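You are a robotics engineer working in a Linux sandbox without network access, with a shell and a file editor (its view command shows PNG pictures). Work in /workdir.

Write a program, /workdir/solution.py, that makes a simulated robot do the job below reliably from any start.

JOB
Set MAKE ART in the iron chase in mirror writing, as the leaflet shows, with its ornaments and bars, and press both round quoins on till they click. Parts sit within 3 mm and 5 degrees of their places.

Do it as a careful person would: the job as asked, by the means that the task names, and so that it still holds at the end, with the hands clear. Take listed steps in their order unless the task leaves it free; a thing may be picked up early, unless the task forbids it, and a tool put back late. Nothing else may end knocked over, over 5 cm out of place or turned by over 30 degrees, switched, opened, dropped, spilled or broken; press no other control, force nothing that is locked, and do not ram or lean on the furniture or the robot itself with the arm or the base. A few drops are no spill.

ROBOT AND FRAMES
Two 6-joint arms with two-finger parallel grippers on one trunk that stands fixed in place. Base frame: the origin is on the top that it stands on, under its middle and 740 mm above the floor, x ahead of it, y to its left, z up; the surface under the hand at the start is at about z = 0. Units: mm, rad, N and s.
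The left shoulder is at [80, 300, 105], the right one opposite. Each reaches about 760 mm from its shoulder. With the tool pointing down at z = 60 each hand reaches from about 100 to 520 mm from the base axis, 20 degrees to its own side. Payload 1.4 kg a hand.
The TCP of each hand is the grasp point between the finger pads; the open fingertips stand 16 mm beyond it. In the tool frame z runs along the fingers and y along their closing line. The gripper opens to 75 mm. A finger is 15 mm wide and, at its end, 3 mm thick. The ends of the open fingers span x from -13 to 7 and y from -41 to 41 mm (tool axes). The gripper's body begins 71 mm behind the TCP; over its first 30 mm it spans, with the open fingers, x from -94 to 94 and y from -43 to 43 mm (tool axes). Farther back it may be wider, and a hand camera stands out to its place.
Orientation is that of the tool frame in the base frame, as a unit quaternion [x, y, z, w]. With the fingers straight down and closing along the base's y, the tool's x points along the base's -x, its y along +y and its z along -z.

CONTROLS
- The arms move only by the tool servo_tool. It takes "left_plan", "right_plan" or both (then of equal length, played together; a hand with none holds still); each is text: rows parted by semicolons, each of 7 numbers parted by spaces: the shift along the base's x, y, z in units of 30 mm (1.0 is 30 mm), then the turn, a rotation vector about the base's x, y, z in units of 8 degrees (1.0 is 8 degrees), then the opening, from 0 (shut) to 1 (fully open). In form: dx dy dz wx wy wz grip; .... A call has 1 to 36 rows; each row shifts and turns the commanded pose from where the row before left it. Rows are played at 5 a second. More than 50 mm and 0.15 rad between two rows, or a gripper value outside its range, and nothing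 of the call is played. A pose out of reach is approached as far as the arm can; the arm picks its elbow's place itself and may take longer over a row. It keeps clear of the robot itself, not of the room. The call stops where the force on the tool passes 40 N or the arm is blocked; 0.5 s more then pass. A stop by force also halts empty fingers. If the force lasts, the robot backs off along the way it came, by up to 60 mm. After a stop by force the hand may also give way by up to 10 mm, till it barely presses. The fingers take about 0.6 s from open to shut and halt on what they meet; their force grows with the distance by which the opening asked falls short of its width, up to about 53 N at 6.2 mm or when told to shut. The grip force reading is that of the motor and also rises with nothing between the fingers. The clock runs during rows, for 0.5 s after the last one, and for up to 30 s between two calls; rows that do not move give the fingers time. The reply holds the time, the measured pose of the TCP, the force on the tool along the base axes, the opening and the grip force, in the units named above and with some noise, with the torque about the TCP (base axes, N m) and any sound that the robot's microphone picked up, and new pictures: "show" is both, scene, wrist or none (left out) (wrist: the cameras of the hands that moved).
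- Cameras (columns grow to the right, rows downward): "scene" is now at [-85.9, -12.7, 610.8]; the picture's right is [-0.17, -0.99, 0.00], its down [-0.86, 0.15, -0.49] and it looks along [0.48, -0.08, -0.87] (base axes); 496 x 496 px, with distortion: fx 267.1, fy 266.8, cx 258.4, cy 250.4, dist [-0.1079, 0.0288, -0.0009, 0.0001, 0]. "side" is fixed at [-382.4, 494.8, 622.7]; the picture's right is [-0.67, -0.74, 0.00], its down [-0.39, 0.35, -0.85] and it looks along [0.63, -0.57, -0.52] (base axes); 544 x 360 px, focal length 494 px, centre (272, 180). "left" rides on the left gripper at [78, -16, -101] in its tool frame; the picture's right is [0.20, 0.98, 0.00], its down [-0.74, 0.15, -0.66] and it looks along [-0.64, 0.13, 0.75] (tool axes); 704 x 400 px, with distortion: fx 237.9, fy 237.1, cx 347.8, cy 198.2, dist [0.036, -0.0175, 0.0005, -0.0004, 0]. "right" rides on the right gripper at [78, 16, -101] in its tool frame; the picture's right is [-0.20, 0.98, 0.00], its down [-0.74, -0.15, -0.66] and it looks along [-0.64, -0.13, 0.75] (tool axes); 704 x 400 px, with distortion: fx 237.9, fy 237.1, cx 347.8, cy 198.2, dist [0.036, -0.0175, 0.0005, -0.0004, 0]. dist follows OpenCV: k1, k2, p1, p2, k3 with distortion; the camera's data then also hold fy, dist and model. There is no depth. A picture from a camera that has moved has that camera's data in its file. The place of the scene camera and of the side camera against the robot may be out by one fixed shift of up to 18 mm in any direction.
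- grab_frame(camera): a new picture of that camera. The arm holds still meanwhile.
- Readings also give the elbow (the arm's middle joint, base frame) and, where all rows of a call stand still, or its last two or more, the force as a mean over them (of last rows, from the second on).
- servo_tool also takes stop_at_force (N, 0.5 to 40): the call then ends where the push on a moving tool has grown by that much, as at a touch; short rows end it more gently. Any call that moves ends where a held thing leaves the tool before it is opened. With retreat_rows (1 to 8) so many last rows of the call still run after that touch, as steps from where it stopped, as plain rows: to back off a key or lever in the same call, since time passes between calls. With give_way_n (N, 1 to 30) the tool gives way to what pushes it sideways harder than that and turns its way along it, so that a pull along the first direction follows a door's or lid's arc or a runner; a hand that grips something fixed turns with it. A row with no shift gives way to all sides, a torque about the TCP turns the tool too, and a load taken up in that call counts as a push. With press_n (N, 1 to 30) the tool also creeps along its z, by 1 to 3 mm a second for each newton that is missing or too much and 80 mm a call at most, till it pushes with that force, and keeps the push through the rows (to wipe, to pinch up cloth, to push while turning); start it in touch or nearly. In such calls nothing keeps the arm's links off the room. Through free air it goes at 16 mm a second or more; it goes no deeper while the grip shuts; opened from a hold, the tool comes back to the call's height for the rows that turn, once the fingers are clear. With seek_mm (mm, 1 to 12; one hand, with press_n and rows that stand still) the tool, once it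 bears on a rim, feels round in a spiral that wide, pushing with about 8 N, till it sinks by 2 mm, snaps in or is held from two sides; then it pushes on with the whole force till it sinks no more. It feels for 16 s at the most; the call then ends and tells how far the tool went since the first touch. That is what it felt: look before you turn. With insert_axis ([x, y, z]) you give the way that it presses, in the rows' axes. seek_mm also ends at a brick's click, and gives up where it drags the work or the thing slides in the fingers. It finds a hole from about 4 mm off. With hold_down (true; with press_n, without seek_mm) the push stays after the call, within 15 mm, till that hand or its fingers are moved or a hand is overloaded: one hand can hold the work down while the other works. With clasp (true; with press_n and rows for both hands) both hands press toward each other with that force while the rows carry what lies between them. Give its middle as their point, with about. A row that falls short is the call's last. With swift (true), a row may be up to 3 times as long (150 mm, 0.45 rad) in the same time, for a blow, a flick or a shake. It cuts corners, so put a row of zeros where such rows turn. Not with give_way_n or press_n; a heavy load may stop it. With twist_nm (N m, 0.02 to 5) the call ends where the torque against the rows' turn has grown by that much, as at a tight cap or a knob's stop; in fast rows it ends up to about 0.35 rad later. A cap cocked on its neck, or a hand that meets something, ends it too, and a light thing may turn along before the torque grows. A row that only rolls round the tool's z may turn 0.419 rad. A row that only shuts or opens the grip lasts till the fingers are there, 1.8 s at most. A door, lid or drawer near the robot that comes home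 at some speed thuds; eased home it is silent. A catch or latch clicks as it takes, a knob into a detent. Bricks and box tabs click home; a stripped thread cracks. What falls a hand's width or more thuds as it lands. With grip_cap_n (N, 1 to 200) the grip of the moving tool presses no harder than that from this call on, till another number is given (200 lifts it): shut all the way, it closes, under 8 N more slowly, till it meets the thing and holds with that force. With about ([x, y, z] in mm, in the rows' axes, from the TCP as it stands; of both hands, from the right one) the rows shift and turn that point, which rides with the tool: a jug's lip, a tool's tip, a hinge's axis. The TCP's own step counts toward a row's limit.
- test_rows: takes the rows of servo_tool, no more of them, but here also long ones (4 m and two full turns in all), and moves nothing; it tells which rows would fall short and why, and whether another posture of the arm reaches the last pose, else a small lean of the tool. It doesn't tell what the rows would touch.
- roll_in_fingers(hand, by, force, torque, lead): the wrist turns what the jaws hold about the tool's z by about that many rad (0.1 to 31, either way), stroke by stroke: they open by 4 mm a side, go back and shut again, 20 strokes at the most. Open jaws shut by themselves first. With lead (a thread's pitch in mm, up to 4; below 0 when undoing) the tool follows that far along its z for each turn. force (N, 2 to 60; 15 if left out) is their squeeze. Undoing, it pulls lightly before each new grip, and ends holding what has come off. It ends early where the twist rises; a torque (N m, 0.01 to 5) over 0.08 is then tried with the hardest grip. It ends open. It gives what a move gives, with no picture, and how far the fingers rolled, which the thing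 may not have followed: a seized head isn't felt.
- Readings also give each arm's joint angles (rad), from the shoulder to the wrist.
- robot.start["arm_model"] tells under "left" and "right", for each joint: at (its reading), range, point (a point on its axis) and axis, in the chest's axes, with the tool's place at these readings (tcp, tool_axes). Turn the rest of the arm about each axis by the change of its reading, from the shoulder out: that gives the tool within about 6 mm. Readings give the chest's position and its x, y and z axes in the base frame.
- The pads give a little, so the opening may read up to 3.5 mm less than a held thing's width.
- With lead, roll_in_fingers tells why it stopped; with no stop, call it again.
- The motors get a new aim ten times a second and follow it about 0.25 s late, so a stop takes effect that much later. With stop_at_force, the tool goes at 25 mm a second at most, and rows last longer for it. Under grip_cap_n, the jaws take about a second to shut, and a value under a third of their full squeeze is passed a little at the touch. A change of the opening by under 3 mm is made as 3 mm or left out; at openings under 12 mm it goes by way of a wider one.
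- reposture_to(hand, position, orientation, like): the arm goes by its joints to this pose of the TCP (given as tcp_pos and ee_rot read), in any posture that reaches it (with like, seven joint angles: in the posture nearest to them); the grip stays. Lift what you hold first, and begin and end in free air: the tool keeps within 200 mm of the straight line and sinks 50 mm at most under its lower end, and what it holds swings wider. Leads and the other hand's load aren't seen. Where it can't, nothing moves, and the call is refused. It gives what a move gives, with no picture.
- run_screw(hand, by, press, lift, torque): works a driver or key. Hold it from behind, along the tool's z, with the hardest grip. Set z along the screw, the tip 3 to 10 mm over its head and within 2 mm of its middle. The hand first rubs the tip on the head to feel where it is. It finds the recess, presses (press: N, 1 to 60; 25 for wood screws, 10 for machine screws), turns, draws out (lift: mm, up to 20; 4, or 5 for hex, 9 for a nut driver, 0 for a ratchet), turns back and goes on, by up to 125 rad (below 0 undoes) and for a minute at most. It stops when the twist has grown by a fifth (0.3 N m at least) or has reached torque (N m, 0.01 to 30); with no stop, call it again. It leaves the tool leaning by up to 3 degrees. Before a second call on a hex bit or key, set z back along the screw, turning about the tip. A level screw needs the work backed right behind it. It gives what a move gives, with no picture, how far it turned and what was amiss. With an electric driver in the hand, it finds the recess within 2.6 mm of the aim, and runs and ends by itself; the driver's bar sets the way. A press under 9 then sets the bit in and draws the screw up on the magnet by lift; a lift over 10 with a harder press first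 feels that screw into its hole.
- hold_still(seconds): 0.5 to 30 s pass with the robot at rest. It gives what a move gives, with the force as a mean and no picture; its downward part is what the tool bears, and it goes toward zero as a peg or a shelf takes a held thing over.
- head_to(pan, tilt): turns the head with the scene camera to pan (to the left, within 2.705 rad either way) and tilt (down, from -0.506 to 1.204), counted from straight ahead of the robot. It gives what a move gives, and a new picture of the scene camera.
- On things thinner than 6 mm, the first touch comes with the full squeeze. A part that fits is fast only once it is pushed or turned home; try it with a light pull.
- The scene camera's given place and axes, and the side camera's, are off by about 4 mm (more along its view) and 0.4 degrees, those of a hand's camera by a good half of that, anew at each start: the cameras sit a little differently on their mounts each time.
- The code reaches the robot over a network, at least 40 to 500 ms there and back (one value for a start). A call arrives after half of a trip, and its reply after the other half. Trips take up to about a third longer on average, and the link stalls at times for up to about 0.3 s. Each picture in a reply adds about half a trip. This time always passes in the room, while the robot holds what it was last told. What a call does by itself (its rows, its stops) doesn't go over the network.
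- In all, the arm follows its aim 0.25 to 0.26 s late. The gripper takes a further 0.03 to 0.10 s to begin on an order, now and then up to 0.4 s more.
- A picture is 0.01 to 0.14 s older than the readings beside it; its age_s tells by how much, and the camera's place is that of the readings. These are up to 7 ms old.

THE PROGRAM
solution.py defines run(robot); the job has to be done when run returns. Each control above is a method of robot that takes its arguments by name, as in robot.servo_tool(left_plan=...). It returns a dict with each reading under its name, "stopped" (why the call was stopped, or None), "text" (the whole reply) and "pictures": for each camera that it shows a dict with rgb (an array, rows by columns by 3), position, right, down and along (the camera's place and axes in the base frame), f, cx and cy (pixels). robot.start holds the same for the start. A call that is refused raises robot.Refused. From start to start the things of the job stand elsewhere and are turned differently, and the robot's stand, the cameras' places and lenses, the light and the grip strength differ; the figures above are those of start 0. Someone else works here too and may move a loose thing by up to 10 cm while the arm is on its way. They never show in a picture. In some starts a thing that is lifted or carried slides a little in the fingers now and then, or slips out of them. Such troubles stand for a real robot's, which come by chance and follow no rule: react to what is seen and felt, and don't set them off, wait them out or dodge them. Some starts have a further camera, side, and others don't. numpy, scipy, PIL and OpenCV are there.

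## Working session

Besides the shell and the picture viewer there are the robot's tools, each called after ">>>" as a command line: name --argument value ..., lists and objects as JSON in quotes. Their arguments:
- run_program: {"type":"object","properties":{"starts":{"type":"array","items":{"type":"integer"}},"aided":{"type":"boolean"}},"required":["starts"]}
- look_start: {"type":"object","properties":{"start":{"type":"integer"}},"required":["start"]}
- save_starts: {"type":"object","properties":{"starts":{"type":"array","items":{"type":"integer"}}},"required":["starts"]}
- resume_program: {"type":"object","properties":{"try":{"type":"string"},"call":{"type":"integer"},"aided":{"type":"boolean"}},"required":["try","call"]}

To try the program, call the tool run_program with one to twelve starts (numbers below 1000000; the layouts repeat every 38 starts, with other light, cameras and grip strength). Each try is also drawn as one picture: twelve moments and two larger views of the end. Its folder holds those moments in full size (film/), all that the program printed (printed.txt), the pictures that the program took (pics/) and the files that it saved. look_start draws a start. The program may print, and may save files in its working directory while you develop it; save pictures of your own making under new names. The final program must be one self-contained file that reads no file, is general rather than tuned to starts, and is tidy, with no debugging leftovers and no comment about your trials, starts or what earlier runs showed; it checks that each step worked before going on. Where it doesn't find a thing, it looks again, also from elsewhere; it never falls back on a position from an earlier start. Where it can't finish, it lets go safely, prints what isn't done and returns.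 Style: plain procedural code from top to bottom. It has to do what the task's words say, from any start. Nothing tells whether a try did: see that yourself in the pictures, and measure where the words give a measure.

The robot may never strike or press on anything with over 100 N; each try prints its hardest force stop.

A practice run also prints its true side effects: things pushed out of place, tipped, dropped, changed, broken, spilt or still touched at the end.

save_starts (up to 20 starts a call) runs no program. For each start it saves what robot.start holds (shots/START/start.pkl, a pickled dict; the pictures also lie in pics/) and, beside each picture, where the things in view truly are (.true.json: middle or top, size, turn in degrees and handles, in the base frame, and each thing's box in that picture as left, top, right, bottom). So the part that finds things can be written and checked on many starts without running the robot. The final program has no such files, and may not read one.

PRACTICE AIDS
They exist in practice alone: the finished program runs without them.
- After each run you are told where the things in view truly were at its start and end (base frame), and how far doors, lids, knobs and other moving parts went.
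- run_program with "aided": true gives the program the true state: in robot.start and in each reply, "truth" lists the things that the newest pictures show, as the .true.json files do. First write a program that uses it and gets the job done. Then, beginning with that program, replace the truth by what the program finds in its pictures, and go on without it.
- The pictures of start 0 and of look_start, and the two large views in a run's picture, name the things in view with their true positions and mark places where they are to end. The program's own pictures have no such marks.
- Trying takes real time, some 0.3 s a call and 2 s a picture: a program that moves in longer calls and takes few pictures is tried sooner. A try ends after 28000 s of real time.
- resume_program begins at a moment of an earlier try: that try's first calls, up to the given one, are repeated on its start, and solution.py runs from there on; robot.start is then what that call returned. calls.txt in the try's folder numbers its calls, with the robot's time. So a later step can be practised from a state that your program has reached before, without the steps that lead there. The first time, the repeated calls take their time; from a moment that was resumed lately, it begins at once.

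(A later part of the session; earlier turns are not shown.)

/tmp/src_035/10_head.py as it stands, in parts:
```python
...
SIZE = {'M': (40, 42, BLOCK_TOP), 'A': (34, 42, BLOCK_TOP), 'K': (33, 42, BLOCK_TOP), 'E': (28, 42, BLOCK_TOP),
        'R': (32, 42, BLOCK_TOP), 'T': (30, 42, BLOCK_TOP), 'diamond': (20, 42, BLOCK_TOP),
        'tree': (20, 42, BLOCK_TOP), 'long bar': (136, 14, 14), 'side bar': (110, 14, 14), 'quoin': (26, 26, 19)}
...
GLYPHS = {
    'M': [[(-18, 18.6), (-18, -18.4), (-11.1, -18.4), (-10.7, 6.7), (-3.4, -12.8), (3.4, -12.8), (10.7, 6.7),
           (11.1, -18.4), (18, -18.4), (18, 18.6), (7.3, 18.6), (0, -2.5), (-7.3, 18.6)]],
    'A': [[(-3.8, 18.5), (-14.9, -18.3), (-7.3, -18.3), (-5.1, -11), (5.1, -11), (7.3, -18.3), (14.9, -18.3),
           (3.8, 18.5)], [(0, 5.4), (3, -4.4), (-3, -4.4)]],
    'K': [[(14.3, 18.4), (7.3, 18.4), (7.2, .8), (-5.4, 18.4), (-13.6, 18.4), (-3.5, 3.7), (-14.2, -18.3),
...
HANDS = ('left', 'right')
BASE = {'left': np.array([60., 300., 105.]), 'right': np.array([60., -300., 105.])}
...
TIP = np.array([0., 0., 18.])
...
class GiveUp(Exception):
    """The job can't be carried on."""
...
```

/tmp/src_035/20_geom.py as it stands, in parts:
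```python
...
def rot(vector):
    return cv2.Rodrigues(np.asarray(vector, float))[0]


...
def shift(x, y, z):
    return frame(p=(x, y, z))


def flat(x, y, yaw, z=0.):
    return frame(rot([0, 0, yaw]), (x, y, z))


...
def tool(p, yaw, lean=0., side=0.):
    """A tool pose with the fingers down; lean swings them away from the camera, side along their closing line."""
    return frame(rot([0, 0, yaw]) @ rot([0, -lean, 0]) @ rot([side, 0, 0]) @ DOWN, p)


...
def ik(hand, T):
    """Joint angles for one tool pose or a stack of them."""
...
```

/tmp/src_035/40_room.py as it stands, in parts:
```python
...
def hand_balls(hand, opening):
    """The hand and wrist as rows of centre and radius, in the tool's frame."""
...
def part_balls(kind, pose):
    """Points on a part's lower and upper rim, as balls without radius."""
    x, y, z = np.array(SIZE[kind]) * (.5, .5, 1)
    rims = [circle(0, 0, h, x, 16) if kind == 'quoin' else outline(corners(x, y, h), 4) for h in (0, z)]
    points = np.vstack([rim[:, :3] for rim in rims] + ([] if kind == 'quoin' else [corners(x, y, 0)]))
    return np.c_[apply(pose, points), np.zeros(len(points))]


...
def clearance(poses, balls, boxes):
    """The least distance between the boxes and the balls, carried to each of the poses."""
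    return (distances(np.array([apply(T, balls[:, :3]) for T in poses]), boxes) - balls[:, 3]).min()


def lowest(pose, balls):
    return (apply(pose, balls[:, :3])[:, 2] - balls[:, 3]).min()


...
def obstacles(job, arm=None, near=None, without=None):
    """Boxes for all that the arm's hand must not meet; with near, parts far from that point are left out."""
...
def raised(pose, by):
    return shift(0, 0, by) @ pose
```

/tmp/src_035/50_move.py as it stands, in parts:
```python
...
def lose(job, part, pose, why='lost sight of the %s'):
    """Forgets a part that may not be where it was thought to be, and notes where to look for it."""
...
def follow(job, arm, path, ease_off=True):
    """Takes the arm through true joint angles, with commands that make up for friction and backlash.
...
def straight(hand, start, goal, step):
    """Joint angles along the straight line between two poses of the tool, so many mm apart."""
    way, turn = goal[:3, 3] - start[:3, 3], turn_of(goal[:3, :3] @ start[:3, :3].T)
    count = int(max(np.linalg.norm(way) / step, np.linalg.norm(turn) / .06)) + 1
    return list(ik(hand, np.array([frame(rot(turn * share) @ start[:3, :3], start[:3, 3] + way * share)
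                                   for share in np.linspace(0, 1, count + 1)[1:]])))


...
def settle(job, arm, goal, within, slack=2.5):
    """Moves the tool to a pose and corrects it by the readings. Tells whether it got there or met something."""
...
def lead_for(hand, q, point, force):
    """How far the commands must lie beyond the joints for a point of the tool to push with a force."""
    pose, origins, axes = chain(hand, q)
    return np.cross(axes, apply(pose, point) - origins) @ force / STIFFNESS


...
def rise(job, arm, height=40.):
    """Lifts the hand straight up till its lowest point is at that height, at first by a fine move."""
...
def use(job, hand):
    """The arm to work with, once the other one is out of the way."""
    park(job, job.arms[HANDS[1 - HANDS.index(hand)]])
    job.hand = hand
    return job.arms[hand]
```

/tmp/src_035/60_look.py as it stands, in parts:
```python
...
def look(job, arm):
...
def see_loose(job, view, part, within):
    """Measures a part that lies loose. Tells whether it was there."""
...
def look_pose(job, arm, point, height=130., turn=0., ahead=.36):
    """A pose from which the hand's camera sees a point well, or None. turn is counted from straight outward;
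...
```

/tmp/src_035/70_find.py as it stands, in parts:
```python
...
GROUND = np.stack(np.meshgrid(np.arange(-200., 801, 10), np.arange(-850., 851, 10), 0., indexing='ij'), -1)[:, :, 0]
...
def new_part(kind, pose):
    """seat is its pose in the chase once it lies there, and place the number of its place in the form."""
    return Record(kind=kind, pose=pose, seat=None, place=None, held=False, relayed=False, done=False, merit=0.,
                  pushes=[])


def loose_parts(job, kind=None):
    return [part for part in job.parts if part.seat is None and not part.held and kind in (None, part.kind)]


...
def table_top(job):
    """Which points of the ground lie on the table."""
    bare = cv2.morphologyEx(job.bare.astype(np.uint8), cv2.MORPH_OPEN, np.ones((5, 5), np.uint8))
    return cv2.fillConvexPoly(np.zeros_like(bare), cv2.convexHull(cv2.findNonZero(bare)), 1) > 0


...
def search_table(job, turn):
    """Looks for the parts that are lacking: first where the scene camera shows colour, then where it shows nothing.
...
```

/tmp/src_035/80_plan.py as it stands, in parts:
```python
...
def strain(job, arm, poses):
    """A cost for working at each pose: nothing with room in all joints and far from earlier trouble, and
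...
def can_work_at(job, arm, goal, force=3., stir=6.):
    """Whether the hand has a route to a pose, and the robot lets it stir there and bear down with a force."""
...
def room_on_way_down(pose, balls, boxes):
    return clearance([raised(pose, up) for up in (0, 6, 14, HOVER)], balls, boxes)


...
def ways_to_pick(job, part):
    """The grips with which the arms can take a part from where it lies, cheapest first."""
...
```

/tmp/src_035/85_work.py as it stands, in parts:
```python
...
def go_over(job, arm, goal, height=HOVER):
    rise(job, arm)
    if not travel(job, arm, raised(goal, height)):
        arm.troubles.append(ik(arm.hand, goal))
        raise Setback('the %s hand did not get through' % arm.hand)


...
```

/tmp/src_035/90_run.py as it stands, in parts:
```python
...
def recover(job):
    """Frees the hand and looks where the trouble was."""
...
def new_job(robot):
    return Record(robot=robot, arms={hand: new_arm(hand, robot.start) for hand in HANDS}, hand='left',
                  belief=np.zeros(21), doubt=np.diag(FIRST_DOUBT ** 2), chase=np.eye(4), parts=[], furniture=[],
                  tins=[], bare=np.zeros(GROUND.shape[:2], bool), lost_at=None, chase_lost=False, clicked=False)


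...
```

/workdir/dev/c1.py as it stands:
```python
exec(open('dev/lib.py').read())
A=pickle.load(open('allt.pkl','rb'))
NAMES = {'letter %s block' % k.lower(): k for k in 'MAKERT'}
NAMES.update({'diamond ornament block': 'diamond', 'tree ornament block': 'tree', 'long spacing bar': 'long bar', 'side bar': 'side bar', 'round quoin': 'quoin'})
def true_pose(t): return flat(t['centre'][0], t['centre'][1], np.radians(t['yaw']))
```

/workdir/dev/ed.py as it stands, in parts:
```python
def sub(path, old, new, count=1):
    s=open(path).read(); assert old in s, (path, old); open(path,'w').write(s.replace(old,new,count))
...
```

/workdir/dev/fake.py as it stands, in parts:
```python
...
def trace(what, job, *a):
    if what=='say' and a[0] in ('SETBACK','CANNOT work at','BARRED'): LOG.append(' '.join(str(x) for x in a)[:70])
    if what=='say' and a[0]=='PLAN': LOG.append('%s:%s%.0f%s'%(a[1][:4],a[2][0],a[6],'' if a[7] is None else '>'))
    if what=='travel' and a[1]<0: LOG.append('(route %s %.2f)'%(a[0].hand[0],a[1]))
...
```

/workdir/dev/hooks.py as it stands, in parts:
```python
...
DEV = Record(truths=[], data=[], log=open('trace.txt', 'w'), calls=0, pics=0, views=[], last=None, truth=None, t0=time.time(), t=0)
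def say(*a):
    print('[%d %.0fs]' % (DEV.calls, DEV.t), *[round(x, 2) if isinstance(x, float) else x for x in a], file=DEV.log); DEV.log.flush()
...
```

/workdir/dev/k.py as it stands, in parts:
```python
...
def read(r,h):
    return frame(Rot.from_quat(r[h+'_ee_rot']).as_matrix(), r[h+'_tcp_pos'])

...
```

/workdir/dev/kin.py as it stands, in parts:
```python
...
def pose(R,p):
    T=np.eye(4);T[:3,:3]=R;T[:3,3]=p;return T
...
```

```bash
cd /workdir && cat > dev/reach.py <<'EOF'
exec(open('dev/c1.py').read())
far=sorted(((min(np.linalg.norm(np.array(t['centre'][:2])-BASE[h][:2]) for h in HANDS),s,t['name']) for s in A for t in A[s] if t['name'] in NAMES),reverse=True)[:14]
print([(round(a),b,c) for a,b,c in far])
st=pickle.load(open('shots/4/start.pkl','rb'))
class R: start=st
job=new_job(R);job.chase=flat(300,-300,0)
for kind in sys.argv[1:]:
  print(kind)
  for r in range(560,761,20):
    row=[]
    for yaw in range(0,180,15):
        p=new_part(kind,flat(60+r,300,np.radians(yaw)));job.parts=[p]
        w=ways_to_pick(job,p)
        row.append('%3.0f'%np.degrees(np.arccos(-w[0].grip.pose[2,2])) if w else '  -')
    print(r,' '.join(row), look_pose(job,job.arms['left'],p.pose[:3,3]) is not None)
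EOF
python3 dev/reach.py T "long bar" quoin
```

```text
[(609, 11, 'letter t block'), (607, 20, 'letter a block'), (605, 32, 'letter r block'), (596, 4, 'letter t block'), (583, 11, 'tree ornament block'), (581, 19, 'round quoin'), (580, 12, 'letter k block'), (577, 32, 'letter e block'), (566, 19, 'long spacing bar'), (554, 22, 'letter a block'), (540, 12, 'letter a block'), (539, 15, 'tree ornament block'), (539, 7, 'letter t block'), (539, 4, 'letter a block')]
T
560  32  32  32  40  32  32  32  32  32  40  32  32 True
580  32  32  40  40  40  32  32  32  40  40  40  32 True
600  40  40  40  40  40  40  40  40  40  40  40  40 True
620  40  40  40   -  40  40  40  40  40   -  40  40 True
640  40   -   -   -   -  40  40  40   -   -   -   - True
660   -   -   -   -   -   -   -   -   -   -   -   - True
680   -   -   -   -   -   -   -   -   -   -   -   - True
700   -   -   -   -   -   -   -   -   -   -   -   - True
720   -   -   -   -   -   -   -   -   -   -   -   - True
740   -   -   -   -   -   -   -   -   -   -   -   - True
760   -   -   -   -   -   -   -   -   -   -   -   - True
long bar
560  24  24  24  32  30   -   -   -  30  32  24  24 True
580  24  24  32  40  38   -   -   -  38  40  32  24 True
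600  32  32  32  40   -   -   -   -   -  40  32  32 True
620  32  40  40   -   -   -   -   -   -   -  40  40 True
640  40  40  40   -   -   -   -   -   -   -  40  40 True
660  40  40   -   -   -   -   -   -   -   -   -  40 True
680  40   -   -   -   -   -   -   -   -   -   -   - True
700   -   -   -   -   -   -   -   -   -   -   -   - True
720   -   -   -   -   -   -   -   -   -   -   -   - True
740   -   -   -   -   -   -   -   -   -   -   -   - True
760   -   -   -   -   -   -   -   -   -   -   -   - True
quoin
560  32  32  32  32  32  32  32  32  32  32  32  32 True
580  40  40  40  40  40  40  40  40  40  40  40  40 True
600  40  40  40  40  40  40  40  40  40  40  40  40 True
620  40  40  40  40  40  40  40  40  40  40  40  40 True
640   -   -   -   -   -   -   -   -   -   -   -   - True
660   -   -   -   -   -   -   -   -   -   -   -   - True
680   -   -   -   -   -   -   -   -   -   -   -   - True
700   -   -   -   -   -   -   -   -   -   -   -   - True
720   -   -   -   -   -   -   -   -   -   -   -   - True
740   -   -   -   -   -   -   -   -   -   -   -   - True
760   -   -   -   -   -   -   -   -   -   -   -   - True
```

```bash
cd /workdir && cat dev/hooks.py; cat dev/foot.py; cat dev/r.py; cat build.sh; cat dev/ed.py; cat t.sh
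```

```text
import pickle, time
np.set_printoptions(suppress=True, linewidth=220, precision=2)
DEV = Record(truths=[], data=[], log=open('trace.txt', 'w'), calls=0, pics=0, views=[], last=None, truth=None, t0=time.time(), t=0)
def say(*a):
    print('[%d %.0fs]' % (DEV.calls, DEV.t), *[round(x, 2) if isinstance(x, float) else x for x in a], file=DEV.log); DEV.log.flush()
class Spy:
    def __init__(self, robot): self.r = robot; self.start = robot.start; self.Refused = robot.Refused
    def __getattr__(self, name):
        def call(**k):
            reply = getattr(self.r, name)(**k); DEV.calls += 1; DEV.t = reply.get('t', DEV.t); DEV.last = reply
            DEV.pics += len(reply.get('pictures') or {})
            if reply.get('truth'): DEV.truth = reply['truth']; DEV.truths.append((DEV.calls, DEV.pics, reply['truth']))
            extra = [l for l in reply['text'].split('\n') if not l.startswith(('t:', 'taken', 'stops so far', 'left_', 'right_', 'chest', 'head pan', 'left joints allow', 'right joints allow'))]
            if extra: say('TEXT', name, extra)
            return reply
        return call
def trace(what, job, *a):
    if what == 'send':
        arm, r = a; h = arm.hand
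        DEV.data.append((h, arm.q, arm.aim, r.get(h + '_mean force'), r[h + '_wrist_force'], r[h + '_ft_torque'], DEV.calls))
        say('  send', h, tool_pose(job, arm)[:3, 3], 'lag', (1e3 * (arm.aim - arm.q)).round(0), 'F', r.get(h + '_mean force'), 'open', r[h + '_opening'], r[h + '_grip_force'])
    elif what == 'settle': say(' settle', *a[1:])
    elif what == 'travel': say(' travel', a[0].hand, a[1], a[2], len(a[3]))
    elif what == 'look':
        a[1].call = DEV.pics; say(' look #%d' % DEV.pics, a[0].hand if a[0] else 'scene')
    elif what == 'fit':
        view, kind, fit, doubt = a
        say(' fit', kind, 'share', fit.share, fit.count, 'd', fit.twist * [1, 1, 1, 1e3, 1e3, 1e3], 'sd', np.sqrt(np.diag(fit.doubt)) * [1, 1, 1, 1e3, 1e3, 1e3], 'at', fit.pose[:3, 3], np.degrees(yaw_of(fit.pose)))
        DEV.views.append(dict(call=view.call, kind=kind, K=view.K, dist=view.dist, cam=view.pose, pose=fit.pose, share=fit.share, hand=view.arm.hand if view.arm else 'scene'))
    elif what == 'state':
        pickle.dump({k: v for k, v in vars(job).items() if k != 'robot'}, open('state_%04d.pkl' % DEV.calls, 'wb')); say('STATE', *a)
        pickle.dump(DEV.truths, open('truths.pkl', 'wb'))
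        pickle.dump(DEV.views, open('views.pkl', 'wb')); open('npics.txt', 'w').write(str(DEV.pics)); pickle.dump(DEV.data, open('data.pkl', 'wb'))
    elif what == 'end':
        if DEV.truth: judge(job)
        open('npics.txt', 'w').write(str(DEV.pics)); pickle.dump(DEV.truths, open('truths.pkl', 'wb'))
    else: say(*a)
def judge(job):
    T = job.robot.head_to(pan=0., tilt=1.1)['truth']
    C = next((true_pose(t) for t in T if t['name'] == 'iron chase'), None)
    if C is None: return say('JUDGE no chase')
    C = flat(*C[:2, 3], yaw_of(C) + np.pi * (abs(wrap(yaw_of(C) - yaw_of(job.chase))) > 1.5))
    worst, out = 0, []
    for k, place in enumerate(PLACES):
        c = [(np.linalg.norm((inv(C) @ true_pose(t))[:2, 3] - place[1:3]), i) for i, t in enumerate(T) if NAMES.get(t['name']) == place[0]]
        if not c: out.append(place[0] + ' unseen'); continue
        d, i = min(c); t = T[i]; P = inv(C) @ true_pose(t)
        yaw = 0 if place[0] == 'quoin' else np.degrees(wrap(yaw_of(P) - place[3], np.pi if place[0] in HALF_TURN_ALIKE else 2 * np.pi))
        worst = max(worst, d)
        if d > 2.3 or abs(yaw) > 3 or t['tilt'] or t['foot_top_z'][0] != 5: out.append('%s %s yaw %.0f tilt %s z %s' % (place[0], P[:2, 3] - place[1:3], yaw, t['tilt'], t['foot_top_z']))
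    say('JUDGE worst', worst, out)
NAMES = {'letter %s block' % k.lower(): k for k in 'MAKERT'}
NAMES.update({'diamond ornament block': 'diamond', 'tree ornament block': 'tree', 'long spacing bar': 'long bar', 'side bar': 'side bar', 'round quoin': 'quoin'})
def true_pose(t): return flat(t['centre'][0], t['centre'][1], np.radians(t['yaw']))
def load_job(robot, path, more=0):
    job = new_job(robot); vars(job).update(pickle.load(open(path, 'rb'))); DEV.calls = int(path[-8:-4]) + more
    return job
LOOSE = loose_parts
def set_form(job):
    global loose_parts
    search_table(job, 0)
    say('lacking', lacking(job))
    def tight(p):
        rim = part_balls(p.kind, p.pose)[:, :3] * (1, 1, 0)
        return distances(rim, robot_boxes()).min() < 12 or min(np.linalg.norm(p.pose[:2, 3] - BASE[h][:2]) for h in HANDS) < 115
    for kind, where in [(p.kind, p.pose[:2, 3]) for p in job.parts if tight(p)]:
        number = [p[0] for p in PLACES].index(kind)
        for attempt in range(4):
            try:
                loose_parts = lambda job, kind=None: [p for p in LOOSE(job, kind) if np.linalg.norm(p.pose[:2, 3] - where) < 40]
                trace('state', job, number, kind)
                part, plan = choose(job, number)
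                say('PLAN', kind, where, plan.arm.hand, plan.grip.cost, plan.grip.width, plan.opening, plan.cost)
                pick(job, part, plan)
                if plan.spot is not None: lay_down(job, plan.arm, plan.spot)
                else: put_aside(job, plan.arm)
                print('took', kind, where.round(), 'attempt', attempt); say('TOOK', kind)
                break
            except Setback as e:
                print('setback', e); say('SETBACK', e); loose_parts = LOOSE; recover(job)
            except GiveUp as e:
                print('giveup', e); say('SETBACK GIVEUP', e); break
        loose_parts = LOOSE
def open_places(job): return []
def judge(job): pass
RESUME = '/workdir/runs/018_start29/state_0574.pkl'
#!/bin/bash
# usage: build.sh dev/main.py  (dev build)  |  build.sh final
cd /workdir
if [ "$1" = final ]; then cat src/*.py | grep -v '#D$' > solution.py; else cat src/*.py dev/hooks.py "$@" > solution.py; fi
python3 -m py_compile solution.py
def sub(path, old, new, count=1):
    s=open(path).read(); assert old in s, (path, old); open(path,'w').write(s.replace(old,new,count))
def between(path, a, b, new):
    s=open(path).read(); i=s.index(a); j=s.index(b,i) if b else len(s); open(path,'w').write(s[:i]+new+s[j:])
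#!/bin/bash
# short trace of the newest (or given) run
d=${1:-$(ls -d /workdir/runs/* | tail -1)}; [ -d "$d" ] || d=/workdir/runs/$1
grep -v '  send\|fit \|look #\|travel\| settle' $d/trace.txt | cut -c1-${2:-170}
```

View /workdir/runs/037_start2019/film.png

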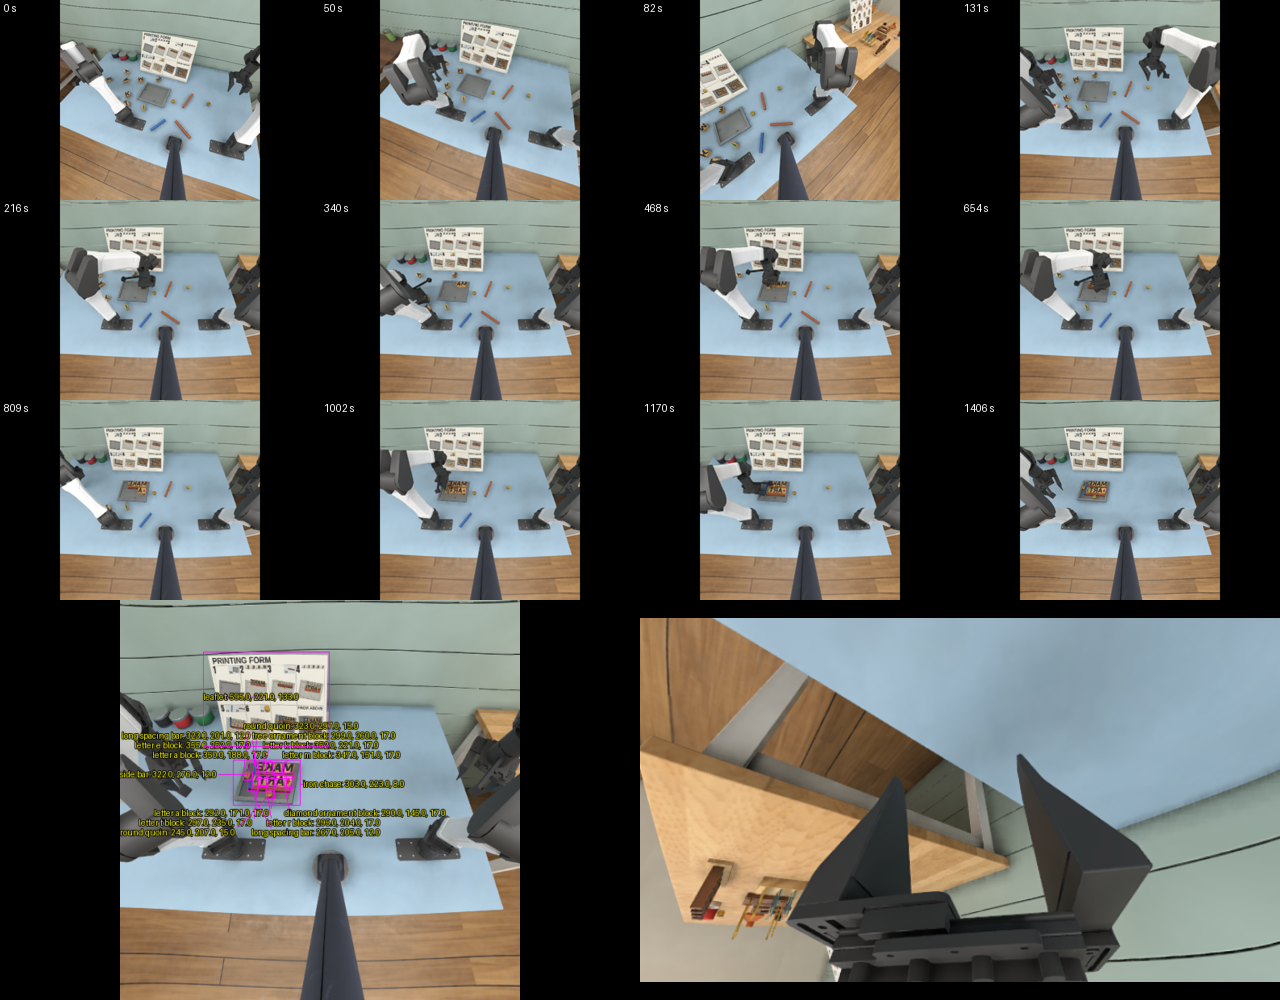

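```bash
cd /workdir && grep -n "def pushing_poses" src/80_plan.py && sed -n '/^def choose/,/^def recover/p' src/90_run.py && sed -n '/^def set_form/,/^def stand_back/p' src/90_run.py && sed -n '/^def put_aside/,/^def aim_at/p' src/85_work.py
```

```text
159:def pushing_poses(part, axis):
def choose(job, number):
    """The part for a place, with the cheapest plan for it that the robot allows."""
    kind = PLACES[number][0]
    for stir in [6.] * 10 + [3.] * 10 + [1.] * 10:
        plans = [(part, plan_for(job, part, seat_of(number))) for part in loose_parts(job, kind)]
        if not any(plan for _, plan in plans):
            break
        part, plan = min(((part, plan) for part, plan in plans if plan), key=lambda pair: pair[1].cost)
        arm, end = use(job, plan.arm.hand), job.chase @ plan.seat if plan.spot is None else plan.spot
        force = 33 if kind == 'quoin' and plan.spot is None else 3
        rise(job, arm)
        if can_work_at(job, arm, part.pose @ plan.grip.pose, 1, stir) and \
                can_work_at(job, arm, end @ plan.grip.pose, force, stir):
            return part, plan
    if not loose_parts(job, kind):
        raise GiveUp('no %s is to be seen' % kind)
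    lose(job, loose_parts(job, kind)[0], loose_parts(job, kind)[0].pose, 'found no way to take the %s')


def fetch(job, number):
    """Takes a part to the place with that number, or on the table to where a second grip can."""
    kind = PLACES[number][0]
    for turn in (0, .9, -.9):
        if not loose_parts(job, kind):
            search_table(job, turn)
    part, plan = choose(job, number)
    trace('say', job, 'PLAN', kind, plan.arm.hand, plan.grip.cost, plan.grip.width, plan.opening, plan.cost, None if plan.spot is None else plan.spot[:2, 3])  #D
    pick(job, part, plan)
    if plan.spot is not None:
        lay_down(job, plan.arm, plan.spot)
    else:
        (set_quoin if kind == 'quoin' else set_in)(job, plan.arm, plan.seat)
        part.place = number


def recover(job):
def set_form(job):
    """Fills the places and checks the form; after a setback it looks anew and goes on."""
    setbacks, shaken = 0, False
    while open_places(job):
        try:
            (recover if shaken else next_step)(job)
            shaken = False
            if not open_places(job):
                check_form(job)
                setbacks += 8
        except (Setback, job.robot.Refused) as trouble:
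            print('Trying again:', trouble)
            trace('say', job, 'SETBACK', trouble)  #D
            setbacks, shaken = setbacks + 1, True
        if setbacks > 24 and open_places(job):
            raise GiveUp('too many setbacks')


def stand_back(job):
def put_aside(job, arm):
    """Lays what the hand holds on the nearest free spot of the table."""
    part, spots = arm.load, free_spots(job, arm.load)
    if len(spots):
        goals = spots @ inv(part.in_hand)
        costs = strain(job, arm, goals) + np.linalg.norm(goals[:, :3, 3] - tool_pose(job, arm)[:3, 3], axis=1) / 200
        for k in np.argsort(costs)[:min(200, np.isfinite(costs).sum())]:
            if room_on_way_down(goals[k], hand_balls(arm.hand, part.width + 16), obstacles(job, arm)) > 6:
                return lay_down(job, arm, spots[k])
    raise GiveUp('there is no room to lay the %s down' % part.kind)


def aim_at(job, arm, seat):
```

```bash
cd /workdir && python3 - <<'EOF'
exec(open('dev/ed.py').read())
sub('src/80_plan.py','def pushing_poses(part, axis):','''def plan_drag(job, part):
    """An arm, a pose of its shut fingertips on a part's top, and a clear way to a handier spot; or None."""
    middle, rim = part.pose[:3, 3], part_balls(part.kind, part.pose)
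    boxes, table = obstacles(job, without=part) + job.tins, GROUND[table_top(job)]
    berth, options = min(4, clearance([np.eye(4)], rim, boxes) - 1), []
    for way in [rot([0, 0, yaw]) @ (length, 0, 0) for yaw in np.arange(16) * np.pi / 8 for length in (40, 80, 130)]:
        passed = [shift(*way * share) for share in np.linspace(0, 1, 16)]
        if clearance(passed, rim, boxes) < berth or (np.linalg.norm(table - middle - way, axis=1) < 50).sum() < 70:
            continue
        top = middle + (0, 0, SIZE[part.kind][2]) - .15 * min(SIZE[part.kind][:2]) * way / np.linalg.norm(way)
        cramped = max(0, 50 - clearance(passed[-1:], rim, boxes)) / 10 + np.linalg.norm(way) / 100
        for arm in job.arms.values():
            outward, reach = ik(arm.hand, tool(middle, 0))[0], np.linalg.norm((middle + way - BASE[arm.hand])[:2])
            holds = [(lean ** 2 + abs(aside) + abs(roll) / 3,
                      tool(top, outward + aside, lean) @ flat(0, 0, roll) @ shift(-2, 0, -16))
                     for lean in (0, .35, .65, .8, .95, -.35, -.65) for aside in (0, .6, -.6)
                     for roll in (0, .8, -.8, 1.5, -1.5)]
            costs = sum(strain(job, arm, [T @ pose for _, pose in holds]) for T in (passed[0], passed[-1]))
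            options += [(cost + more / 2 + cramped + ((reach - 360) / 90) ** 2, arm, pose, way)
                        for (cost, pose), more in zip(holds, costs) if more < np.inf]
    for _, arm, pose, way in sorted(options, key=lambda option: option[0])[:400]:
        balls, boxes = hand_balls(arm.hand, 0), obstacles(job, arm, middle, part)
        if lowest(pose, balls[balls[:, 3] > 0]) > 15 and room_on_way_down(pose, balls, boxes) > 2 and \\
                clearance([shift(*way * share) @ pose for share in np.linspace(0, 1, 9)], balls, boxes) > 2:
            return arm, pose, way
    return None


def pushing_poses(part, axis):''')
sub('src/85_work.py','def aim_at(job, arm, seat):','''def drag(job, part):
    """Slides a part that no grip can take toward a handier spot, with the shut fingertips on its top."""
    for _ in range(12):
        plan = plan_drag(job, part)
        if plan is None:
            return
        arm, pose, way = plan
        rise(job, use(job, arm.hand))
        arm.asked = 0.
        if can_work_at(job, arm, pose, 2, 3):
            break
    trace('say', job, 'DRAG', part.kind, arm.hand, part.pose[:3, 3], way, np.degrees(np.arccos(-pose[2, 2])), ik(arm.hand, pose))  #D
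    before = part.pose
    arm.troubles.append(ik(arm.hand, pose))
    go_over(job, arm, pose)
    if not see_loose(job, look(job, arm), part, 3.):
        return
    pose = shift(*(part.pose - before)[:3, 3]) @ pose
    if settle(job, arm, raised(pose, 10), 2., 4.):
        path = straight(arm.hand, raised(pose, 10), raised(pose, -4), 4)
        path += straight(arm.hand, raised(pose, -4), shift(*way) @ raised(pose, -4), 6)
        follow(job, arm, [q + lead_for(arm.hand, q, TIP, (0, 0, -2)) * min(1, k / 6) for k, q in enumerate(path)])
        part.pose = shift(*way) @ part.pose
    rise(job, arm)


def aim_at(job, arm, seat):''')
sub('src/90_run.py','''            return part, plan
    if not loose_parts(job, kind):
        raise GiveUp('no %s is to be seen' % kind)
    lose(job, loose_parts(job, kind)[0], loose_parts(job, kind)[0].pose, 'found no way to take the %s')
''','''            job.stuck = 0
            return part, plan
    if not loose_parts(job, kind):
        raise GiveUp('no %s is to be seen' % kind)
    part, job.stuck = loose_parts(job, kind)[0], job.stuck + 1
    if job.stuck % 2 == 0:
        drag(job, part)
    lose(job, part, part.pose, 'found no way to take the %s')
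''')
sub('src/90_run.py','''"""The part for a place, with the cheapest plan for it that the robot allows."""''','''"""The part for a place, with the cheapest plan for it that the robot allows.
    Where there is none, the part is by turns looked at anew and dragged elsewhere."""''')
sub('src/90_run.py','''tins=[], bare=np.zeros(GROUND.shape[:2], bool), lost_at=None, chase_lost=False, clicked=False)''','''tins=[], bare=np.zeros(GROUND.shape[:2], bool), lost_at=None, chase_lost=False, clicked=False,
                  stuck=0)''')
EOF
cat > dev/reach2.py <<'EOF'
exec(open('dev/c1.py').read())
st=pickle.load(open('shots/4/start.pkl','rb'))
class R: start=st
job=new_job(R);job.chase=flat(300,-300,0);job.bare[:]=True
for kind in sys.argv[1:]:
  for r in (100,120,140,400,560,620,660,690,710,730):
        p=new_part(kind,flat(60+r,300,np.radians(90)));job.parts=[p];t0=time.time()
        w=plan_drag(job,p)
        print(kind,r,(w[0].hand,w[2],np.degrees(np.arccos(-w[1][2,2])).round(),ik(w[0].hand,w[1])) if w else None,'%.1fs'%(time.time()-t0))
EOF
python3 dev/reach2.py T "long bar"
```

```text
T 100 ('left', array([120.1 , -49.75,   0.  ]), np.float64(20.0), array([ 0.18, -0.1 ,  0.82, -0.38,  0.06,  0.63])) 0.4s
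T 120 ('left', array([120.1 , -49.75,   0.  ]), np.float64(0.0), array([ 0.23, -0.43,  0.94, -0.51, -0.  ,  0.57])) 0.5s
T 140 ('left', array([120.1 ,  49.75,   0.  ]), np.float64(0.0), array([ 0.18, -0.35,  0.89, -0.55, -0.  ,  0.62])) 0.5s
T 400 ('left', array([-40.,   0.,   0.]), np.float64(20.0), array([ 0.  ,  0.38,  0.15, -0.88, -0.  ,  0.  ])) 0.5s
T 560 ('left', array([-130.,    0.,    0.]), np.float64(37.0), array([ 0.  ,  0.74, -0.31, -1.08, -0.  ,  0.  ])) 0.6s
T 620 ('left', array([-130.,    0.,    0.]), np.float64(46.0), array([ 0.  ,  0.88, -0.48, -1.2 , -0.  ,  0.  ])) 0.5s
T 660 ('left', array([-130.,    0.,    0.]), np.float64(46.0), array([-0.09,  0.97, -0.53, -1.25,  0.06, -1.44])) 0.5s
T 690 ('left', array([-130.,    0.,    0.]), np.float64(54.0), array([-0.08,  1.03, -0.52, -1.46,  0.07, -1.45])) 0.4s
T 710 ('left', array([-130.,    0.,    0.]), np.float64(54.0), array([-0.08,  1.15, -0.75, -1.35,  0.07, -1.45])) 0.3s
T 730 None 0.3s
long bar 100 ('left', array([120.1 , -49.75,   0.  ]), np.float64(20.0), array([ 0.18, -0.08,  0.83, -0.41,  0.06,  0.63])) 0.5s
long bar 120 ('left', array([120.1 , -49.75,   0.  ]), np.float64(0.0), array([ 0.22, -0.42,  0.96, -0.55, -0.  ,  0.58])) 0.6s
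long bar 140 ('left', array([120.1 ,  49.75,   0.  ]), np.float64(0.0), array([ 0.19, -0.33,  0.91, -0.58, -0.  ,  0.61])) 0.6s
long bar 400 ('left', array([-40.,   0.,   0.]), np.float64(20.0), array([ 0.  ,  0.38,  0.18, -0.91, -0.  ,  0.  ])) 0.6s
long bar 560 ('left', array([-130.,    0.,    0.]), np.float64(37.0), array([ 0.  ,  0.74, -0.28, -1.11, -0.  ,  0.  ])) 0.6s
long bar 620 ('left', array([-130.,    0.,    0.]), np.float64(46.0), array([ 0.  ,  0.88, -0.44, -1.23, -0.  ,  0.  ])) 0.6s
long bar 660 ('left', array([-130.,    0.,    0.]), np.float64(46.0), array([-0.09,  0.97, -0.49, -1.28,  0.06, -1.44])) 0.5s
long bar 690 ('left', array([-130.,    0.,    0.]), np.float64(54.0), array([-0.08,  1.03, -0.49, -1.49,  0.07, -1.45])) 0.5s
long bar 710 ('left', array([-130.,    0.,    0.]), np.float64(54.0), array([-0.08,  1.14, -0.71, -1.38,  0.07, -1.45])) 0.4s
long bar 730 None 0.3s
```

```bash
cd /workdir && python3 - <<'EOF'
s=open('src/80_plan.py').read()
f=s[s.index('def plan_drag'):s.index('def pushing_poses')].replace('((reach - 360) / 90) ** 2','((reach - TARGET[0]) / TARGET[1]) ** 2')
open('dev/dragt.py','w').write('TARGET=[360,90]\n'+f+'''
def set_form(job):
    search_table(job, 0)
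    far = lambda p: -min(np.linalg.norm(p.pose[:2, 3] - BASE[h][:2]) for h in HANDS)
    chosen = [min((p for p in job.parts if p.kind in kinds), key=far) for kinds in (GLYPHS, ('long bar',), ('side bar',), ('quoin',))]
    chosen.append(max(job.parts, key=far))
    def truth(kind, where):
        T = [t for t in DEV.truth if NAMES.get(t['name']) == kind]
        t = min(T, key=lambda t: np.linalg.norm(t['centre'][:2] - where[:2]), default=None)
        return t and (t['centre'], t['yaw'], t['tilt'])
    for n, (kind, where) in enumerate([(p.kind, p.pose[:3, 3]) for p in chosen]):
        for target in ((690, 20), (360, 90)) if n < 4 else ((360, 90),):
            TARGET[:] = target
            try:
                part = min(loose_parts(job, kind), key=lambda p: np.linalg.norm(p.pose[:3, 3] - where))
                a = part.pose[:3, 3]
                trace('state', job, kind)
                drag(job, part); where = part.pose[:3, 3]
                lose(job, part, part.pose, 'dragged %s')
            except ValueError: print('missing', kind); continue
            except Setback as e:
                say('SETBACK', e); recover(job)
                print(e, a.round(), '->', where.round(), 'r %.0f' % -far(Record(pose=shift(*where))), 'truly', truth(kind, where))
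def open_places(job): return []
def judge(job): pass
''')
EOF
./build.sh dev/main.py dev/dragt.py
```

```text
(no output)
```

>>> run_program --starts '[4,11,19,32]' --aided true

```text
start 4: the program ran to its end; ended at 407 s after 247 calls; force stops 0; side effects: none; picture: runs/038_start4/film.png
truly, at the start (base frame, mm): iron chase middle [364.0, 12.0, 8.0], turned 146.0 degrees; letter m block middle [558.0, 315.0, 12.0], turned 114.0 degrees; letter a block middle [421.0, 445.0, 12.0], turned -90.0 degrees; letter k block middle [388.0, 205.0, 12.0], turned -35.0 degrees; letter e block middle [293.0, 225.0, 12.0], turned -112.0 degrees; diamond ornament block middle [384.0, 300.0, 12.0], turned -10.0 degrees; letter a block middle [596.0, 248.0, 12.0], turned -116.0 degrees; letter r block middle [259.0, 384.0, 12.0], turned -63.0 degrees; letter t block middle [640.0, 437.0, 12.0], turned 144.0 degrees; tree ornament block middle [531.0, 445.0, 12.0], turned -114.0 degrees; long spacing bar middle [99.0, -52.0, 7.0], turned -120.0 degrees; long spacing bar middle [175.0, -78.0, 7.0], turned 34.0 degrees; side bar middle [234.0, 152.0, 7.0], turned -57.0 degrees; round quoin middle [191.0, 80.0, 10.0], turned -66.0 degrees; round quoin middle [197.0, -221.0, 10.0], turned 65.0 degrees; leaflet middle [484.0, -220.0, 133.0], turned -134.0 degrees
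truly, at the end (base frame, mm): iron chase middle [364.0, 12.0, 8.0], turned 146.0 degrees; letter m block middle [558.0, 315.0, 12.0], turned 114.0 degrees; letter a block middle [421.0, 445.0, 12.0], turned -90.0 degrees; letter k block middle [388.0, 205.0, 12.0], turned -35.0 degrees; letter e block middle [293.0, 225.0, 12.0], turned -112.0 degrees; diamond ornament block middle [384.0, 300.0, 12.0], turned -10.0 degrees; letter a block middle [596.0, 248.0, 12.0], turned -116.0 degrees; letter r block middle [259.0, 384.0, 12.0], turned -63.0 degrees; letter t block middle [553.0, 513.0, 12.0], turned 171.0 degrees; tree ornament block middle [531.0, 445.0, 12.0], turned -114.0 degrees; long spacing bar middle [97.0, -58.0, 7.0], turned -120.0 degrees; long spacing bar middle [175.0, -79.0, 7.0], turned 34.0 degrees; side bar middle [198.0, 265.0, 7.0], turned -57.0 degrees; round quoin middle [241.0, 186.0, 10.0], turned -65.0 degrees; round quoin middle [222.0, -195.0, 13.0], turned 122.0 degrees; leaflet middle [484.0, -220.0, 133.0], turned -134.0 degrees
dragged T [650. 435.  -2.] -> [725. 464.  -2.] r 685 truly ([649.0, 441.0, 12.0], 153.0, 0)
dragged T [659. 438.  -4.] -> [567. 529.  -3.] r 557 truly ([553.0, 513.0, 12.0], 171.0, 0)
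dragged long bar [102. -50.   1.] -> [  70. -128.    3.] r 172 truly ([97.0, -58.0, 7.0], -120.0, 0)
dragged long bar [177. -82.  -1.] -> [137. -83.   3.] r 230 truly ([175.0, -79.0, 7.0], 34.0, 0)
dragged side bar [238. 152.   0.] -> [190. 273.   0.] r 133 truly ([196.0, 260.0, 7.0], -57.0, 0)
dragged side bar [201. 261.  -0.] -> [201. 181.   3.] r 185 truly ([198.0, 265.0, 7.0], -57.0, 0)
dragged quoin [193.  79.  -1.] -> [244. 199.  -1.] r 210 truly ([238.0, 193.0, 10.0], -65.0, 0)
dragged quoin [242. 193.  -1.] -> [259. 156.  -0.] r 246 truly ([241.0, 186.0, 10.0], -65.0, 0)
dragged quoin [ 199. -232.    0.] -> [ 291. -132.   -2.] r 285 truly ([222.0, -195.0, 13.0], 122.0, 84)
The form is set and both quoins have clicked.

start 11: the program ran to its end; ended at 355 s after 221 calls; force stops 0; side effects: none; picture: runs/038_start11/film.png
truly, at the start (base frame, mm): iron chase middle [320.0, 36.0, 8.0], turned -135.0 degrees; letter m block middle [348.0, 232.0, 12.0], turned 28.0 degrees; letter a block middle [485.0, 282.0, 12.0], turned 43.0 degrees; letter k block middle [519.0, 227.0, 12.0], turned -11.0 degrees; letter e block middle [553.0, 164.0, 12.0], turned 64.0 degrees; diamond ornament block middle [401.0, 183.0, 12.0], turned 2.0 degrees; letter a block middle [501.0, 377.0, 12.0], turned 65.0 degrees; letter r block middle [258.0, 203.0, 12.0], turned -121.0 degrees; letter t block middle [669.0, 292.0, 12.0], turned 103.0 degrees; tree ornament block middle [615.0, 122.0, 12.0], turned 56.0 degrees; long spacing bar middle [57.0, -75.0, 7.0], turned -112.0 degrees; long spacing bar middle [141.0, -150.0, 7.0], turned -110.0 degrees; side bar middle [221.0, -318.0, 7.0], turned -28.0 degrees; round quoin middle [223.0, -241.0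, 10.0], turned 120.0 degrees; round quoin middle [351.0, -104.0, 10.0], turned 33.0 degrees; leaflet middle [525.0, -140.0, 133.0], turned -129.0 degrees
truly, at the end (base frame, mm): iron chase middle [320.0, 36.0, 8.0], turned -135.0 degrees; letter m block middle [348.0, 232.0, 12.0], turned 28.0 degrees; letter a block middle [477.0, 282.0, 12.0], turned 44.0 degrees; letter k block middle [519.0, 227.0, 12.0], turned -11.0 degrees; letter e block middle [553.0, 164.0, 12.0], turned 64.0 degrees; diamond ornament block middle [401.0, 183.0, 12.0], turned 2.0 degrees; letter a block middle [501.0, 377.0, 12.0], turned 65.0 degrees; letter r block middle [258.0, 203.0, 12.0], turned -121.0 degrees; letter t block middle [674.0, 294.0, 12.0], turned 103.0 degrees; tree ornament block middle [615.0, 122.0, 12.0], turned 56.0 degrees; long spacing bar middle [57.0, -80.0, 7.0], turned -112.0 degrees; long spacing bar middle [146.0, -150.0, 7.0], turned -110.0 degrees; side bar middle [238.0, -271.0, 7.0], turned -33.0 degrees; round quoin middle [265.0, -198.0, 10.0], turned 119.0 degrees; round quoin middle [352.0, -111.0, 10.0], turned 35.0 degrees; leaflet middle [525.0, -140.0, 133.0], turned -129.0 degrees
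dragged T [664. 283.  -2.] -> [738. 312.  -0.] r 679 truly ([674.0, 294.0, 12.0], 103.0, 0)
dragged T [672. 284.  -1.] -> [590. 283.   0.] r 530 truly ([674.0, 294.0, 12.0], 103.0, 0)
dragged long bar [ 45. -76.   1.] -> [  44. -116.    2.] r 184 truly ([57.0, -80.0, 7.0], -112.0, 0)
dragged long bar [ 129. -152.    0.] -> [ 166. -138.    1.] r 194 truly ([146.0, -150.0, 7.0], -110.0, 0)
dragged side bar [ 207. -327.    1.] -> [ 231. -299.    3.] r 171 truly ([248.0, -292.0, 7.0], -32.0, 0)
dragged side bar [ 235. -304.    0.] -> [ 192. -312.    0.] r 133 truly ([222.0, -306.0, 7.0], -33.0, 0)
dragged quoin [ 331. -113.   -0.] -> [ 290. -232.    1.] r 240 truly ([223.0, -241.0, 10.0], 120.0, 0)
dragged quoin [ 208. -251.    0.] -> [ 264. -190.    0.] r 231 truly ([265.0, -198.0, 10.0], 119.0, 0)
dragged side bar [ 205. -319.    0.] -> [ 218. -274.    0.] r 160 truly ([238.0, -271.0, 7.0], -33.0, 0)
The form is set and both quoins have clicked.

start 19: the program ran to its end; ended at 376 s after 192 calls; force stops 0; side effects: none; picture: runs/038_start19/film.png
truly, at the start (base frame, mm): iron chase middle [352.0, -188.0, 8.0], turned -54.0 degrees; letter m block middle [193.0, -27.0, 12.0], turned 3.0 degrees; letter a block middle [76.0, -108.0, 12.0], turned 81.0 degrees; letter k block middle [275.0, 77.0, 12.0], turned -82.0 degrees; letter e block middle [492.0, -15.0, 12.0], turned 27.0 degrees; diamond ornament block middle [117.0, -58.0, 12.0], turned -140.0 degrees; letter a block middle [146.0, 156.0, 12.0], turned 99.0 degrees; letter r block middle [309.0, -2.0, 12.0], turned -50.0 degrees; letter t block middle [411.0, 15.0, 12.0], turned 32.0 degrees; tree ornament block middle [445.0, 179.0, 12.0], turned 149.0 degrees; long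 spacing bar middle [450.0, -446.0, 7.0], turned -6.0 degrees; long spacing bar middle [615.0, -409.0, 7.0], turned 152.0 degrees; side bar middle [532.0, -170.0, 7.0], turned 142.0 degrees; round quoin middle [640.0, -262.0, 10.0], turned 63.0 degrees; round quoin middle [563.0, -304.0, 10.0], turned -70.0 degrees; ink tin middle [409.0, 367.0, 28.0], turned 45.0 degrees
truly, at the end (base frame, mm): iron chase middle [352.0, -188.0, 8.0], turned -54.0 degrees; letter m block middle [193.0, -27.0, 12.0], turned 3.0 degrees; letter a block middle [76.0, -108.0, 12.0], turned 81.0 degrees; letter k block middle [275.0, 77.0, 12.0], turned -82.0 degrees; letter e block middle [496.0, -18.0, 12.0], turned 29.0 degrees; diamond ornament block middle [117.0, -58.0, 12.0], turned -140.0 degrees; letter a block middle [150.0, 90.0, 12.0], turned 97.0 degrees; letter r block middle [309.0, -2.0, 12.0], turned -50.0 degrees; letter t block middle [411.0, 15.0, 12.0], turned 32.0 degrees; tree ornament block middle [445.0, 179.0, 12.0], turned 149.0 degrees; long spacing bar middle [445.0, -444.0, 7.0], turned -6.0 degrees; long spacing bar middle [614.0, -415.0, 7.0], turned 148.0 degrees; side bar middle [520.0, -137.0, 7.0], turned 141.0 degrees; round quoin middle [648.0, -265.0, 10.0], turned 60.0 degrees; round quoin middle [563.0, -304.0, 10.0], turned -70.0 degrees; ink tin middle [268.0, 508.0, 28.0], turned 45.0 degrees
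dragged E [489. -22.   1.] -> [ 576. -114.   -1.] r 548 truly ([496.0, -18.0, 12.0], 29.0, 0)
missing E
dragged long bar [ 601. -428.    0.] -> [ 716. -479.    2.] r 680 truly ([614.0, -415.0, 7.0], 148.0, 0)
dragged long bar [ 431. -461.    0.] -> [ 393. -445.    1.] r 363 truly ([445.0, -444.0, 7.0], -6.0, 0)
dragged side bar [ 514. -188.   -0.] -> [ 557. -163.   -0.] r 516 truly ([532.0, -170.0, 7.0], 141.0, 0)
dragged side bar [ 519. -176.    0.] -> [ 507. -146.    0.] r 473 truly ([520.0, -137.0, 7.0], 141.0, 0)
dragged quoin [ 629. -275.   -0.] -> [ 748. -327.    0.] r 689 truly ([648.0, -265.0, 10.0], 60.0, 0)
dragged quoin [ 654. -285.    4.] -> [ 654. -285.    4.] r 594 truly ([648.0, -265.0, 10.0], 60.0, 0)
dragged A [143. 161.   2.] -> [144.  85.   7.] r 230 truly ([150.0, 90.0, 12.0], 97.0, 0)
The form is set and both quoins have clicked.

start 32: the program ran to its end; ended at 326 s after 204 calls; force stops 0; side effects: none; picture: runs/038_start32/film.png
truly, at the start (base frame, mm): iron chase middle [338.0, 57.0, 8.0], turned -132.0 degrees; letter m block middle [529.0, 88.0, 12.0], turned 118.0 degrees; letter a block middle [418.0, 416.0, 12.0], turned 72.0 degrees; letter k block middle [477.0, 11.0, 12.0], turned 102.0 degrees; letter e block middle [628.0, 197.0, 12.0], turned 148.0 degrees; diamond ornament block middle [264.0, 181.0, 12.0], turned -62.0 degrees; letter a block middle [505.0, 257.0, 12.0], turned -61.0 degrees; letter r block middle [664.0, 271.0, 12.0], turned -179.0 degrees; letter t block middle [376.0, 507.0, 12.0], turned 122.0 degrees; tree ornament block middle [413.0, 214.0, 12.0], turned -37.0 degrees; long spacing bar middle [117.0, 71.0, 7.0], turned 44.0 degrees; long spacing bar middle [241.0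, 274.0, 7.0], turned -110.0 degrees; side bar middle [168.0, -179.0, 7.0], turned 75.0 degrees; round quoin middle [251.0, -82.0, 10.0], turned 86.0 degrees; round quoin middle [402.0, -75.0, 10.0], turned 92.0 degrees; leaflet middle [511.0, -175.0, 133.0], turned -131.0 degrees
truly, at the end (base frame, mm): iron chase middle [338.0, 57.0, 8.0], turned -132.0 degrees; letter m block middle [529.0, 88.0, 12.0], turned 118.0 degrees; letter a block middle [418.0, 416.0, 12.0], turned 72.0 degrees; letter k block middle [477.0, 11.0, 12.0], turned 102.0 degrees; letter e block middle [628.0, 197.0, 12.0], turned 148.0 degrees; diamond ornament block middle [264.0, 181.0, 12.0], turned -62.0 degrees; letter a block middle [505.0, 257.0, 12.0], turned -61.0 degrees; letter r block middle [571.0, 332.0, 12.0], turned -162.0 degrees; letter t block middle [376.0, 507.0, 12.0], turned 122.0 degrees; tree ornament block middle [413.0, 214.0, 12.0], turned -37.0 degrees; long spacing bar middle [177.0, 138.0, 7.0], turned 44.0 degrees; long spacing bar middle [241.0, 274.0, 7.0], turned -110.0 degrees; side bar middle [165.0, -180.0, 7.0], turned 73.0 degrees; round quoin middle [251.0, -82.0, 10.0], turned 86.0 degrees; round quoin middle [339.0, -137.0, 10.0], turned 109.0 degrees; leaflet middle [511.0, -175.0, 133.0], turned -131.0 degrees
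dragged R [654. 276.   0.] -> [743. 370.   3.] r 686 truly ([677.0, 295.0, 12.0], -164.0, 0)
dragged R [672. 302.   5.] -> [546. 351.   3.] r 488 truly ([571.0, 332.0, 12.0], -162.0, 0)
dragged long bar [102.  74.   1.] -> [194. 168.   2.] r 189 truly ([192.0, 152.0, 7.0], 44.0, 0)
dragged long bar [178. 158.   1.] -> [150. 130.   1.] r 192 truly ([177.0, 138.0, 7.0], 44.0, 0)
dragged side bar [ 154. -178.   -0.] -> [ 204. -297.    2.] r 144 truly ([165.0, -180.0, 7.0], 73.0, 0)
missing side bar
dragged quoin [382. -76.   0.] -> [ 358. -145.   -0.] r 336 truly ([392.0, -118.0, 10.0], 108.0, 0)
dragged quoin [ 379. -115.   -0.] -> [ 302. -145.   -1.] r 287 truly ([339.0, -137.0, 10.0], 109.0, 0)
missing side bar
The form is set and both quoins have clicked.
```

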